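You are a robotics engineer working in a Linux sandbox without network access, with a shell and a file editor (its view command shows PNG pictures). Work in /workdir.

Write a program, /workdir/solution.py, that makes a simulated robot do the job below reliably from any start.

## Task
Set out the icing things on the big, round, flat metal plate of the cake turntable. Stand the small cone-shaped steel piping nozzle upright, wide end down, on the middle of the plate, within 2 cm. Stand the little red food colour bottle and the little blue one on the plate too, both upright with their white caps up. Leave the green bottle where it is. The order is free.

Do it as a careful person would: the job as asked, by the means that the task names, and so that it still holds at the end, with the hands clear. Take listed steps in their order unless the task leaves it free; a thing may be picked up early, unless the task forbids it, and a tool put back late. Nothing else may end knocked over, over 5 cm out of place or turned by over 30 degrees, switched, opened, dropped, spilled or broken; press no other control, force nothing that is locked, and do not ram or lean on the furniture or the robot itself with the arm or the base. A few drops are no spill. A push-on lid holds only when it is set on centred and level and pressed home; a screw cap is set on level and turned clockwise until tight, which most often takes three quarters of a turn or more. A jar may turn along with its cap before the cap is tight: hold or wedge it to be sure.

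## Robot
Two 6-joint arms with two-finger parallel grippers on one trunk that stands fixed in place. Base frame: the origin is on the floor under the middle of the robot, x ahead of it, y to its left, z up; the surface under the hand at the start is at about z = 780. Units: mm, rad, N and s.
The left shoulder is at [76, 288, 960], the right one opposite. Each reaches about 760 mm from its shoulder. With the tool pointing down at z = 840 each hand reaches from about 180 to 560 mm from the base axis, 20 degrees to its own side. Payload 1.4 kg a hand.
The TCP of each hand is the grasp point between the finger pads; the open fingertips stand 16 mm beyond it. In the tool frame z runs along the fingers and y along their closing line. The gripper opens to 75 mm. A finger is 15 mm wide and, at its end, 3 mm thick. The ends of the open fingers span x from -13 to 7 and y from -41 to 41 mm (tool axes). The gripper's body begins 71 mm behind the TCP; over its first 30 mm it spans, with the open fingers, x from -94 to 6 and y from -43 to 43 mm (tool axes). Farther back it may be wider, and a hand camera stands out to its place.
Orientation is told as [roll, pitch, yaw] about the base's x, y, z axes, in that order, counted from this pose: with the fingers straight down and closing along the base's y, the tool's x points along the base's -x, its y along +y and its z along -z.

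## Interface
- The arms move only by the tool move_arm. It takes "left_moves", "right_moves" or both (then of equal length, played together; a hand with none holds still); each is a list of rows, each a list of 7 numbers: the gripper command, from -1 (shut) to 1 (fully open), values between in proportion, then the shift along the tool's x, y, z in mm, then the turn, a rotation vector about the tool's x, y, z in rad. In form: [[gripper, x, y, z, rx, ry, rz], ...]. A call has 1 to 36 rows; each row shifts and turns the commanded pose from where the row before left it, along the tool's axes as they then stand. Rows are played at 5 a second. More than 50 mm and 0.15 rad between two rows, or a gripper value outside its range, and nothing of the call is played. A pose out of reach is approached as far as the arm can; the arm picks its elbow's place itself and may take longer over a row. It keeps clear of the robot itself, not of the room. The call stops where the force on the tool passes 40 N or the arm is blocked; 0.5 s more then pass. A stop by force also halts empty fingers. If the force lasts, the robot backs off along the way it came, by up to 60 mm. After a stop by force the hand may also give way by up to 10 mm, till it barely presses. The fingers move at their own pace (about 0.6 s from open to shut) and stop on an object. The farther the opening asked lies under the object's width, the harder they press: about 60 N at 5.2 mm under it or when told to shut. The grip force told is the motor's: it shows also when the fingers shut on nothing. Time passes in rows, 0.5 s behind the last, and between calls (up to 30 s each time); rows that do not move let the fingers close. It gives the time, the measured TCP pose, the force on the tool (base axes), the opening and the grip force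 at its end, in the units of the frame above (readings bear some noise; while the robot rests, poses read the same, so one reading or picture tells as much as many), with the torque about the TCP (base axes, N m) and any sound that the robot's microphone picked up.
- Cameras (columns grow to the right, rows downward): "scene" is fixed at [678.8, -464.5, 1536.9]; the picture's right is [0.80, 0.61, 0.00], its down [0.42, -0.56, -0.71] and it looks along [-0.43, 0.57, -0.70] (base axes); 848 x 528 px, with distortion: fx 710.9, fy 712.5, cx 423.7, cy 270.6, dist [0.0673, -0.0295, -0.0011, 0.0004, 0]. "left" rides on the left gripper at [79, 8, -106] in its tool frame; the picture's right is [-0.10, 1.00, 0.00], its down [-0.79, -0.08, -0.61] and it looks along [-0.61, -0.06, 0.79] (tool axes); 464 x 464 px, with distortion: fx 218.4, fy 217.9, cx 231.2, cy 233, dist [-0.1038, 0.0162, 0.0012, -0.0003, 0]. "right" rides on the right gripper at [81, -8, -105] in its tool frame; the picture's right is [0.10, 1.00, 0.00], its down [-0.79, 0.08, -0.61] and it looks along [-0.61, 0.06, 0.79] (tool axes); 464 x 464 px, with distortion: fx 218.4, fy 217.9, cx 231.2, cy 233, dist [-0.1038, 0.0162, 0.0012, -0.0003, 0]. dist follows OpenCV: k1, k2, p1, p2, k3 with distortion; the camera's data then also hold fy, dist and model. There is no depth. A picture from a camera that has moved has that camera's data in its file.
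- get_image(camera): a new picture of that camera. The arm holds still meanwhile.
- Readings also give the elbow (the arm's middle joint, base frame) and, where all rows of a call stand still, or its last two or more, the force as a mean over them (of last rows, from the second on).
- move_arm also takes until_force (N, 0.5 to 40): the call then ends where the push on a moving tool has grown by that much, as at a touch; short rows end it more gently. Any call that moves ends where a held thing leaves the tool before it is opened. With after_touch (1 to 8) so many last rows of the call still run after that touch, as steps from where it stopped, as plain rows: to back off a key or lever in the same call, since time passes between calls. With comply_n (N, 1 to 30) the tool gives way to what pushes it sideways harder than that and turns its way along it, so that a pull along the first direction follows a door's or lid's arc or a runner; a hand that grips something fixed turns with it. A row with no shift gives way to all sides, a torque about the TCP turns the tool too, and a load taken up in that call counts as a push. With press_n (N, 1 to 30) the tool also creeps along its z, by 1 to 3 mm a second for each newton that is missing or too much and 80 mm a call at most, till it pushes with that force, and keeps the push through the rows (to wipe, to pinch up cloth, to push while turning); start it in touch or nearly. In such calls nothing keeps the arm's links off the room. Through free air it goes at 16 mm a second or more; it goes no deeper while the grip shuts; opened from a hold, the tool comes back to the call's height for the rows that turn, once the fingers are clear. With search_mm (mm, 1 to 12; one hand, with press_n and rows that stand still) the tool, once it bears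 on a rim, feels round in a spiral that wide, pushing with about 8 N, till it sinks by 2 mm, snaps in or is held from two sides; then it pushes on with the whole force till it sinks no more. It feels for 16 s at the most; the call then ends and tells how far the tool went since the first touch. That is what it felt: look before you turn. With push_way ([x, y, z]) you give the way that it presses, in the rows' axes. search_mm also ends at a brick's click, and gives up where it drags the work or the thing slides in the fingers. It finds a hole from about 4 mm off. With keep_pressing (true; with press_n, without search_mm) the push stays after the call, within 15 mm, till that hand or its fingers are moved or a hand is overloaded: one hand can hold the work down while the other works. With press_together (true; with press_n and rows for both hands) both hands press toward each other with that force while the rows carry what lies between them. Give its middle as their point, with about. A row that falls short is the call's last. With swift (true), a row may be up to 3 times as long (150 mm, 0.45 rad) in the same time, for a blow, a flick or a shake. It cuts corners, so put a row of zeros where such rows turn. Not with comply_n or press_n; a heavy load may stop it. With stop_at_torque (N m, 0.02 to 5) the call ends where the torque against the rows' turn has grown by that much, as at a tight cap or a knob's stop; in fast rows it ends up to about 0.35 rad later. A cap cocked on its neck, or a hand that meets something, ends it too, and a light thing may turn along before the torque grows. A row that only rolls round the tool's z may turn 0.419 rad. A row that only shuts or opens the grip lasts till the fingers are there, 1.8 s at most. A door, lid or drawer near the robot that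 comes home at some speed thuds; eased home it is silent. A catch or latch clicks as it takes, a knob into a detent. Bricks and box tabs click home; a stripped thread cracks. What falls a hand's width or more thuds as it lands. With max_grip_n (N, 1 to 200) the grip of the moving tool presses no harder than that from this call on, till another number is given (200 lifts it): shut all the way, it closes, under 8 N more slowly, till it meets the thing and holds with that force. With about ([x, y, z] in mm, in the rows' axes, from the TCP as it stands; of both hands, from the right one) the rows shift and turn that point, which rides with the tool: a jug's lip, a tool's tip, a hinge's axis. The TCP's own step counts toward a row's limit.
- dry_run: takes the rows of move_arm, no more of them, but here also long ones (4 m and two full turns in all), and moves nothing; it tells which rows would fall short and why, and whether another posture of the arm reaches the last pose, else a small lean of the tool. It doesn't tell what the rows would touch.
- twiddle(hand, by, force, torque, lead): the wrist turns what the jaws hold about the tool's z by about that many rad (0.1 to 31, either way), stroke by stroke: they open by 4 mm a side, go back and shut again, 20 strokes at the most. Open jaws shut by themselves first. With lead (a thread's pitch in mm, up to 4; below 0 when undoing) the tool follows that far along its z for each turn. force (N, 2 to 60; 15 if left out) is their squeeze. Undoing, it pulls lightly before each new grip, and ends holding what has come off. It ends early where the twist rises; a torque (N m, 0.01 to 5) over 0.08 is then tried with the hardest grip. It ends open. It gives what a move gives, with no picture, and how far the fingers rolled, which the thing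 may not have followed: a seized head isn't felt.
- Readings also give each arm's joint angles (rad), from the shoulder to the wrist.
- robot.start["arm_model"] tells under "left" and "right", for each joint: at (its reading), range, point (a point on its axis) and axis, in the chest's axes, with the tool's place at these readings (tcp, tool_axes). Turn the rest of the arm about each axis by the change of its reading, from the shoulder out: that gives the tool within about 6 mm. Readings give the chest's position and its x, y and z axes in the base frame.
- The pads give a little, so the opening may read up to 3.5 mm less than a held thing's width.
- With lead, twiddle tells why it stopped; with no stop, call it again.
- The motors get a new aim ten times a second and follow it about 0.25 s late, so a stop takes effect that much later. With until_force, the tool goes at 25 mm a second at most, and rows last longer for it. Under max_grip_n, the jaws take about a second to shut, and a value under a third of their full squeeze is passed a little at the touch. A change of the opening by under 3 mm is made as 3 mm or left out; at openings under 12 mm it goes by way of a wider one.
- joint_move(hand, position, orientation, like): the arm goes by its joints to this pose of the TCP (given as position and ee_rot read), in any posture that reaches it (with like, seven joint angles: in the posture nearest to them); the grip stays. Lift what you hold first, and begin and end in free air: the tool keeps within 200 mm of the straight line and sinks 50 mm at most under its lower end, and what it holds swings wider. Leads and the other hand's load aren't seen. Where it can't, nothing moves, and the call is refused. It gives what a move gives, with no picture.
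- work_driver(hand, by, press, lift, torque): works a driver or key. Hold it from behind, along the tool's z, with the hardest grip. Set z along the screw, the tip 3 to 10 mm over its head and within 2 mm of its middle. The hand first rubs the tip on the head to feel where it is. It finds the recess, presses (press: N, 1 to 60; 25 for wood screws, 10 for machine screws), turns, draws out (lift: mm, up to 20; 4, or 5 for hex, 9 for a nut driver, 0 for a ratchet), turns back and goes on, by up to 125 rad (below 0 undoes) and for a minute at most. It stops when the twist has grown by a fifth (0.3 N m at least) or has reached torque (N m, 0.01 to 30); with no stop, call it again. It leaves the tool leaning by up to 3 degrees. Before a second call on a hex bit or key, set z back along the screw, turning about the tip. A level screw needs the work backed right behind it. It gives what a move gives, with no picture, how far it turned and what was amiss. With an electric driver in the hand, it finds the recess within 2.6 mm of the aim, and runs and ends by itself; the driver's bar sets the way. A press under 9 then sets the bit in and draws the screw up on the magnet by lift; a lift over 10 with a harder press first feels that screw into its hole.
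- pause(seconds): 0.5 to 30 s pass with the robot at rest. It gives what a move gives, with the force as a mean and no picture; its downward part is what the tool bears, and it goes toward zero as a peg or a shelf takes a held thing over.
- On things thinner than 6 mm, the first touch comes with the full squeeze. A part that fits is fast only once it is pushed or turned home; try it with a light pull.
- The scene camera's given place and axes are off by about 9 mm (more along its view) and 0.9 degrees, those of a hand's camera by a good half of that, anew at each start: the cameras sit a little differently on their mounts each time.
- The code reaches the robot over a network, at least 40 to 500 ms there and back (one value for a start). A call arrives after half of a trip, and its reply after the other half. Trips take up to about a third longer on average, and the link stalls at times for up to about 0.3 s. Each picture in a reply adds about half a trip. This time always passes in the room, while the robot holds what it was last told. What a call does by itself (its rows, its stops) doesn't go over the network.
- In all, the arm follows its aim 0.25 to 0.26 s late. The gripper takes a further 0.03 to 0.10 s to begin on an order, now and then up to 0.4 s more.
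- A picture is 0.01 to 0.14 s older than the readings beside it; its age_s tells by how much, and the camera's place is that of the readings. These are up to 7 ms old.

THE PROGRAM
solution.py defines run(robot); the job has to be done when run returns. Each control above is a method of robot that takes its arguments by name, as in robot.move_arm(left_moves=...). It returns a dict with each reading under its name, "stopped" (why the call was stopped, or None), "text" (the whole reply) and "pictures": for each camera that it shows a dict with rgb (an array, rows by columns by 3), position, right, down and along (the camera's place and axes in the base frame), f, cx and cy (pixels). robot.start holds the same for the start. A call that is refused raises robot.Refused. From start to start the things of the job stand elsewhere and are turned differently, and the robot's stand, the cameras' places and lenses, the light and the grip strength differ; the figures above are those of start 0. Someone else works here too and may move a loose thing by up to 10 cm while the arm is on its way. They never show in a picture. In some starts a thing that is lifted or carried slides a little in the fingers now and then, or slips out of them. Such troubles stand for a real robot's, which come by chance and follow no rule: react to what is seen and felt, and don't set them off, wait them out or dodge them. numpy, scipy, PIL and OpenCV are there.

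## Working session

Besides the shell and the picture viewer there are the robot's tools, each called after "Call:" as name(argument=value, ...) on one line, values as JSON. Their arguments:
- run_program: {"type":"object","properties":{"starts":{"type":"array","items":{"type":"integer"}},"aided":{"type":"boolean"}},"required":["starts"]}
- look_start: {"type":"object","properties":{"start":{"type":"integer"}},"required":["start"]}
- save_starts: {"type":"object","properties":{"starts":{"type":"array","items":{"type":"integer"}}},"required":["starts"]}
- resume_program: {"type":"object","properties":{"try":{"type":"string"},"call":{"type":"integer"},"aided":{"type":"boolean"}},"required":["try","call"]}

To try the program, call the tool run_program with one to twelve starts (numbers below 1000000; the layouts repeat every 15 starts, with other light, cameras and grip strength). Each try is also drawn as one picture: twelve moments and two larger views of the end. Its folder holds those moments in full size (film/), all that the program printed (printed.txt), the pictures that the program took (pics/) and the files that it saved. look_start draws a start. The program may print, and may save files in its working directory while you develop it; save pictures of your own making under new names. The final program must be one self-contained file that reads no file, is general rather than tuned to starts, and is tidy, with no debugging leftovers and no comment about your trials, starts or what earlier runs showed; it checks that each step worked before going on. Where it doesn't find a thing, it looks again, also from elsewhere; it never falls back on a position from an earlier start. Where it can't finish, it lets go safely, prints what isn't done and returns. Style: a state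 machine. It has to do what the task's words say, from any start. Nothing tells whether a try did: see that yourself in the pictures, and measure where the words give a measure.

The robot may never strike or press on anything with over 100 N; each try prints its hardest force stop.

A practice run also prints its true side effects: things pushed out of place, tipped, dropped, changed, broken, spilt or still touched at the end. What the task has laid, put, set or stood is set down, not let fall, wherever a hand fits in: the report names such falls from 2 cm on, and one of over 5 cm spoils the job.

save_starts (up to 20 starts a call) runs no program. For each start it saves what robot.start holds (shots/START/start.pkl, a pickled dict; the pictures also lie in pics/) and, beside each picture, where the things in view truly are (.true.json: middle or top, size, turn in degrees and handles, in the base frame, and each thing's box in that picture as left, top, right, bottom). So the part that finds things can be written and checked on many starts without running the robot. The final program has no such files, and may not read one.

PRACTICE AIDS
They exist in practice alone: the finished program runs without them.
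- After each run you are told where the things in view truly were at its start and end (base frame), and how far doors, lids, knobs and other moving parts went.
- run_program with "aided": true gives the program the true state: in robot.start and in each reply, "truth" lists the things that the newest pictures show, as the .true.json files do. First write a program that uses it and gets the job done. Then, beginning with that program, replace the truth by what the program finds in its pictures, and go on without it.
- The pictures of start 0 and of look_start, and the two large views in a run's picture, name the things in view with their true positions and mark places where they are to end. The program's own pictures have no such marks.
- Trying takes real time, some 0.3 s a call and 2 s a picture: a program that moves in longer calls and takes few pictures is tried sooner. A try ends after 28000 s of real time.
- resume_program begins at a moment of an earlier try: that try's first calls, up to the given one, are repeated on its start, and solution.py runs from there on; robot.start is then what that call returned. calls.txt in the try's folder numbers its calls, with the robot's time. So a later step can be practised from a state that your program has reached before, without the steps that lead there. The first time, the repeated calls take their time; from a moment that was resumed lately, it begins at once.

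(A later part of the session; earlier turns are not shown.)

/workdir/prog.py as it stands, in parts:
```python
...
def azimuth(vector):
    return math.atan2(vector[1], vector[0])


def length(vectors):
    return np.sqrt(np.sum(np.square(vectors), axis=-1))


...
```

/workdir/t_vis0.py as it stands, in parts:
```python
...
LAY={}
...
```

```bash
cd /workdir && cat t_vis0.py && cat src/collect.py
```

```text
import sys,pickle,glob,time,json
from prog import *
np.set_printoptions(suppress=True,linewidth=170,precision=2)
LAY={}
for s in range(15):
    T=json.load(open(f'shots/{s}/pics/000_scene.true.json'))['things']
    pl=[t['centre'] for t in T if t['name']=='cake turntable plate']; pl=pl[0] if pl else [623,100,868]
    b=[t['centre'] for t in T if t['name']=='food colour bottle']
    LAY[s]=dict(plate=np.array(pl[:2]),nozzle=np.array([t['centre'] for t in T if t['name']=='piping nozzle'][0][:2]),red=np.array(b[0][:2]),blue=np.array(b[1][:2]),green=np.array(pl[:2])+[180,-240])
def hole(w,view,x):
    th=w.nozzle
    px=w._pixels(view,th,np.r_[[[0,0,42.5]],ring(8)*.9+42.5*UP,np.array([24,28,32])[:,None]*UP],x)
    L=view.sample(view.light,px); return np.median(L[9:])-L[:9].min()
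if __name__=='__main__':
  for f in sorted(glob.glob('runs/004_*/log.pkl')):
    s=int(f.split('start')[1].split('/')[0]); L=pickle.load(open(f,'rb')); st=L[0][2]; w=World(st); tr=LAY[s%15]
    t0=time.time()
    for name,pic,r in [('scene',st['pictures']['scene'],st)]+L[1:]:
        v=View(name,pic,r); o=f'{s} {name:5}'
        if v.hand:
            ft=w._fit(v,FINGERS,w.x,w.P); w._accept(ft); o+=f' fing {ft.score:.2f}'; w._mask_hand(v)
        ft=w._fit(v,TURNTABLE,w.x,w.P) if w.plate_known else w._find_plate(v)
        w._accept(ft); w.plate_known=True; o+=f' plate {ft.score:.2f} {(w.plate[:2]-tr["plate"]).round()}'
        for th,key in zip(w.things,('red','blue','green','nozzle')):
            old=th.posture,w.x[th.slot].copy()
            fits=w._find_standing(v,th,TABLE_Z)
            good=[f for f in fits if length(f.x[th.slot][:2]-tr[key])<35]; bad=[f for f in fits if f not in good] if False else [f for f in fits if length(f.x[th.slot][:2]-tr[key])>=35]
            g=max(good,key=lambda f:f.score,default=None); b=max(bad,key=lambda f:f.score,default=None)
            o+=f' | {key[0]} '+(f'{g.score:.2f}' if g else '----')+(f'/{b.score:.2f}' if b else '')
            if key=='nozzle': o+=f' hole {hole(w,v,g.x) if g else 0:.2f}/{hole(w,v,b.x) if b else 0:.2f} n={len(fits)}'
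            if g and g.score>.4:
                if old[0]: g=w._fit(v,th,w.x,w.P); o+=f' t{g.score:.2f}'
                w._accept(g)
            else: th.posture=old[0]
        print(o)
    print('   err',(w.plate[:2]-tr['plate']).round(1),*[(w.x[th.slot][:2]-tr[k]).round(1) for th,k in zip(w.things,('red','blue','green','nozzle'))],round(time.time()-t0,1),'s')

def run(robot):
    import pickle
    r=robot.start; log=[('start',None,r)]
    plate=np.array([t for t in r['truth'] if t['name']=='cake turntable plate'][0]['centre']); plate[2]=0
    def go(targets):
        nonlocal r
        qs={h:(read_joints(r,h),joint_angles(h,t)) for h,t in targets.items()}
        n=int(max(max(3,np.abs(b-a).max()/.07) for a,b in qs.values())); moves={}
        for h,(a,b) in qs.items():
            P=read_pose(r,h); rows=[]
            for k in range(1,n+1):
                Q=tool_pose(h,a+(b-a)*k/n); rows.append([1,*map(float,(Q.p-P.p)@P.R),*map(float,P.turn_to(Q))]); P=Q
            moves[h+'_moves']=rows
        r=robot.move_arm(**moves)
    def snap(c): log.append((c,robot.get_image(camera=c)['pictures'][c],r))
    go({h:read_pose(r,h).shifted([0,0,max(0,990-r[h+'_position'][2])]) if r[h+'_position'][2]<950 else read_pose(r,h) for h in SIDES})
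    go({'left':Pose(plate+[-150,130,1000],tool_axes(-.6,.35)),'right':Pose(plate+[-130,-260,1000],tool_axes(.45,.35))})
    for c in ('left','right','scene'): snap(c)
    pickle.dump(log,open('log.pkl','wb'))
```

View /workdir/start0/pics/000_scene.png

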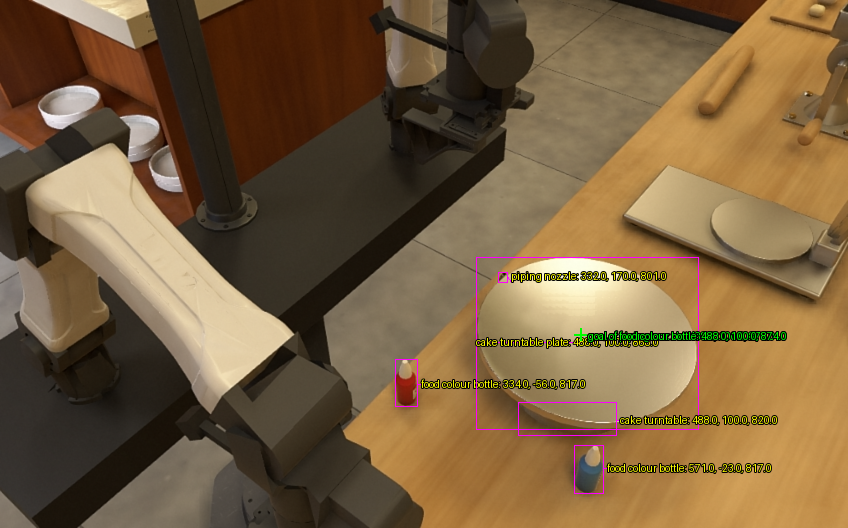

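```bash
cd /workdir && python3 - <<'E'
from t_vis0 import *
for s in range(15):
    L=LAY[s]; p=L['plate']
    print(s,'plate',p.round(),*[f"{k} {L[k].round()} r{length(L[k]-p):.0f} az{np.degrees(azimuth(L[k]-p)):.0f}" for k in ('nozzle','red','blue')])
E
cat shots/0/pics/000_scene.true.json | head -c 3000; cat sheet.py; ls runs/003_start2 runs/004_start15; cat calib1.py; cat fing0.py
```

```text
0 plate [488. 100.] nozzle [332. 170.] r171 az156 red [334. -56.] r219 az-135 blue [571. -23.] r148 az-56
1 plate [520.  -4.] nozzle [410.  34.] r116 az161 red [ 428. -283.] r294 az-108 blue [ 640. -187.] r219 az-57
2 plate [470.  53.] nozzle [292. 110.] r187 az162 red [356. -90.] r183 az-129 blue [ 420. -188.] r246 az-102
3 plate [597. 100.] nozzle [452. -61.] r217 az-132 red [343.  -1.] r273 az-158 blue [ 546. -125.] r231 az-103
4 plate [470. 232.] nozzle [333. 144.] r163 az-147 red [342. 216.] r129 az-173 blue [554.  -6.] r252 az-71
5 plate [520. 154.] nozzle [367. -29.] r239 az-130 red [317. -34.] r277 az-137 blue [ 516. -110.] r264 az-91
6 plate [480. 150.] nozzle [353. 221.] r145 az151 red [365.  39.] r160 az-136 blue [656.  80.] r189 az-22
7 plate [623 100] nozzle [375. 120.] r249 az175 red [553. -43.] r159 az-116 blue [666. -76.] r181 az-76
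8 plate [643. 100.] nozzle [499. -31.] r195 az-138 red [ 439. -146.] r320 az-130 blue [ 632. -161.] r261 az-92
9 plate [488. 150.] nozzle [367. 219.] r139 az150 red [ 357. -109.] r290 az-117 blue [453. -46.] r199 az-100
10 plate [570.  25.] nozzle [423.   9.] r148 az-174 red [376. -97.] r229 az-148 blue [ 594. -257.] r283 az-85
11 plate [570.  90.] nozzle [362.  39.] r214 az-166 red [416. -92.] r238 az-130 blue [ 757. -106.] r271 az-46
12 plate [483. 150.] nozzle [333. 158.] r150 az177 red [387. -31.] r205 az-118 blue [464. -58.] r209 az-95
13 plate [520. 189.] nozzle [343. 215.] r179 az172 red [373.   7.] r234 az-129 blue [ 676. -103.] r331 az-62
14 plate [438. 100.] nozzle [303. 110.] r135 az176 red [287.   4.] r179 az-148 blue [537. -91.] r215 az-63
{"time_s": 0.0, "things": [{"name": "piping nozzle", "centre": [332.0, 170.0, 801.0], "size": [25.0, 22.0, 43.0], "yaw": -122.0, "tilt": 0, "foot_top_z": [780.0, 823.0], "box": [498, 272, 507, 282]}, {"name": "cake turntable plate top", "top": [488.0, 100.0, 874.0], "size": [180.0, 180.0], "yaw": 90.0}, {"name": "food colour bottle", "centre": [334.0, -56.0, 817.0], "size": [26.0, 26.0, 74.0], "yaw": 160.0, "tilt": 0, "foot_top_z": [780.0, 854.0], "box": [395, 359, 417, 406]}, {"name": "food colour bottle", "centre": [571.0, -23.0, 817.0], "size": [26.0, 26.0, 74.0], "yaw": 172.0, "tilt": 0, "foot_top_z": [780.0, 854.0], "box": [574, 445, 603, 493]}, {"name": "oil dish", "centre": [420.0, -460.0, 798.0], "size": [110.0, 105.0, 37.0], "yaw": 90.0, "tilt": 0, "foot_top_z": [780.0, 817.0]}, {"name": "cake turntable plate", "centre": [488.0, 100.0, 868.0], "handles": [[363.0, 100.0, 868.0]], "moves": "turns", "axis": [0.0, 0.0, 1.0], "pivot": [488.0, 100.0, 865.0], "now": -0.0, "shut_open": [0.0, 360.0], "box": [476, 257, 698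, 429]}, {"name": "small baking tin", "centre": [640.0, -460.0, 787.0], "size": [200.0, 140.0, 15.0], "yaw": 90.0, "tilt": 0, "foot_top_z": [780.0, 795.0]}, {"name": "cake turntable", "centre": [488.0, 100.0, 820.0], "size": [170.0, 170.0, 80.0], "yaw": -90.0, "tilt": 0, "foot_top_z": [780.0, 860.0], "box": [518, 402, 616, 435]}]}import sys,cv2,numpy as np
def sheet(files,out,cols,scale=1.0):
    ims=[cv2.imread(f) for f in files]
    ims=[cv2.resize(i,None,fx=scale,fy=scale,interpolation=cv2.INTER_AREA if scale<1 else cv2.INTER_CUBIC) for i in ims]
    h=max(i.shape[0] for i in ims);w=max(i.shape[1] for i in ims)
    rows=(len(ims)+cols-1)//cols
    S=np.zeros((rows*h,cols*w,3),np.uint8)
    for k,i in enumerate(ims):
        S[k//cols*h:k//cols*h+i.shape[0],k%cols*w:k%cols*w+i.shape[1]]=i
    cv2.imwrite(out,S)
if __name__=='__main__':
    sheet(sys.argv[4:],sys.argv[1],int(sys.argv[2]),float(sys.argv[3]))
runs/003_start2:
calls.txt
film
film.png
log.pkl
pics
printed.txt
solution.py

runs/004_start15:
calls.txt
film
film.png
log.pkl
pics
printed.txt
solution.py
from vis0 import *
np.set_printoptions(suppress=True,linewidth=150)
res=pickle.load(open('calib.pkl','rb'))
def grav(h,q):
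    # lever arms (mm) of a few masses about joints 2,3,4
    a1=q[1];a2=q[1]+q[2];a3=a2+q[3]
    e=264*np.sin(a1); w=-60*np.cos(a2)+245*np.sin(a2); t=np.sin(a3)*150
    return np.array([0,(e*3+w*1.8+t*.9)/1000,(w*1.8+t*.9)/1000,t*.9/1000,np.sin(a3)*0+np.cos(a3)*np.cos(q[4])*.05,0])
for s in res:
    for h in SIDE:
        D=[x for x in res[s] if x[0]==h and x[6]>.6]
        for model in ('joints','joints+mount','+sag'):
            def f(x,prior=True):
                out=[]
                for _,r,C0,R0,C,R,sc in D:
                    q=joints(r,h); p,Rt=fk(h,q); c=Rt.T@(C0-p); M=Rt.T@R0
                    dq=x[:6]/300
                    if model=='+sag': dq=dq+grav(h,q)*np.r_[0,x[12:15],0,0]/300
                    p2,R2=fk(h,q+dq)
                    if model!='joints': c=c+x[6:9]; M=M@Rot.from_rotvec(x[9:12]/300).as_matrix()
                    out.append(np.r_[p2+R2@c-C,Rot.from_matrix(R2@M@R.T).as_rotvec()*300])
                out=np.array(out)
                return np.r_[out.ravel(),x[:6]/15,x[6:9]/3,x[9:12]/2,x[12:]/10] if prior else out
            x=least_squares(f,np.zeros(15),loss='soft_l1').x; o=f(x,False)
            print(s,h,model,'rms',o.std(0).round(1),'dq deg',np.degrees(x[:6]/300).round(1),'mount',x[6:9].round(1),np.degrees(x[9:12]/300).round(1),'sag',np.degrees(x[12:]/300).round(1))
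from vis0 import *
np.set_printoptions(suppress=True,linewidth=150)
V=[]
def add(pic,r,h,tag):
    c=dict(pic); p,R=pose(r,h)
    for k in ('right','down','along'): c[k]=R.T@c[k]
    c['position']=R.T@(c['position']-p); v=View(c); v.gap=r[h+'_finger_gap']; v.tag=tag; V.append(v)
for s in range(20):
    d=pickle.load(open(f'shots/{s}/start.pkl','rb'))
    for h in SIDE: add(d['pictures'][h],d,h,(s,h))
L=pickle.load(open('runs/002_start1/log.pkl','rb'))
add(L[-1]['pictures']['left'],L[-2],'left',(1,'left'))
P0=np.array([(5,21,-47),(5,12,-22),(5,6.5,-7),(5,2.5,15),(5,0,16),(-7,0,16),(-13,0,11),(-30,0,-8),(-48,0,-26)],float)
NS=[5,4,6,1,2,2,5,4]
def model(P,gap):
    X=[];T=[]
    for s in (1,-1):
        Q=P*[1,s,1]+[0,s*gap/2,0]
        for i,n in enumerate(NS):
            for t in (np.arange(n)+.5)/n: X.append(Q[i]+t*(Q[i+1]-Q[i])); T.append(Q[i+1]-Q[i])
    return np.array(X),np.array(T)
tags=sorted({v.tag for v in V}); M={t:np.zeros(6) for t in tags}
def cam(v,m): return v.C+m[:3],v.R@Rot.from_rotvec(m[3:]/300).as_matrix()
for v in V[:40]:
    X,T=model(P0,v.gap); uv,n=v.normals(X,T)
    g=np.stack(np.meshgrid(np.arange(-14,15,1.),np.arange(-14,15,1.),np.arange(-18,19,2.)),-1).reshape(-1,3)@v.R.T
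    sc=v.agree(v.project(X[None]-g[:,None])[0],n[None]).mean(1); M[v.tag][:3]=g[sc.argmax()]; v.sc=sc.max()
V[40].sc=1
print(np.round([v.sc for v in V],2))
P=P0.copy()
for reach in (4,3,2,2):
    obs=[]
    for v in V:
        X,T=model(P,v.gap); uv,n=v.normals(X,T,*cam(v,M[v.tag])); d,w=v.edges(uv,n,reach); obs.append((uv+d[:,None]*n,n,w*(v.sc>.45)))
    def f(x):
        Pp=x[:27].reshape(9,3); o=[((Pp-P0)/np.array([[2,3,.3]]*3+[[1,2,.5],[1,.2,.3],[3,.2,.5]]+[[2,.2,3]]*3)).ravel()*3]
        m=x[27:].reshape(-1,6); o.append((m/[4,4,4,1.5,1.5,1.5]).ravel()); mod={}
        for v,(tg,n,w) in zip(V,obs):
            if v.gap not in mod: mod[v.gap]=model(Pp,v.gap)[0]
            r=w*((v.project(mod[v.gap],*cam(v,m[tags.index(v.tag)]))[0]-tg)*n).sum(1)
            o.append(np.sign(r)*np.sqrt(np.log1p((r/.7)**2)))
        return np.concatenate(o)
    x=least_squares(f,np.r_[P.ravel(),np.concatenate([M[t] for t in tags])],max_nfev=6).x
    P=x[:27].reshape(9,3); M=dict(zip(tags,x[27:].reshape(-1,6)))
print(P.round(1)); A=np.array(list(M.values())); print(A.mean(0).round(1),A.std(0).round(1))
print('in cam axes',np.array([M[v.tag][:3]@v.R for v in V]).std(0))
for t in [(3,'left'),(3,'right'),(2,'left'),(2,'right'),(13,'left'),(13,'right')]: print(t,M[t].round(1))
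ims=[]
for v in [V[i] for i in (1,4,5,9,40,22)]:
    uv=v.project(model(P,v.gap)[0],*cam(v,M[v.tag]))[0]
    im=cv2.resize(gam(v.rgb[180:330,80:380,::-1],.6),None,fx=2,fy=2,interpolation=cv2.INTER_CUBIC)
    for u in uv: cv2.circle(im,tuple(np.round((u-[80,180]+.5)*2-.5).astype(int)),1,(0,255,0),-1)
    ims.append(im)
cv2.imwrite('v/a.png',np.vstack([np.hstack(ims[i:i+2]) for i in (0,2,4)]))
```

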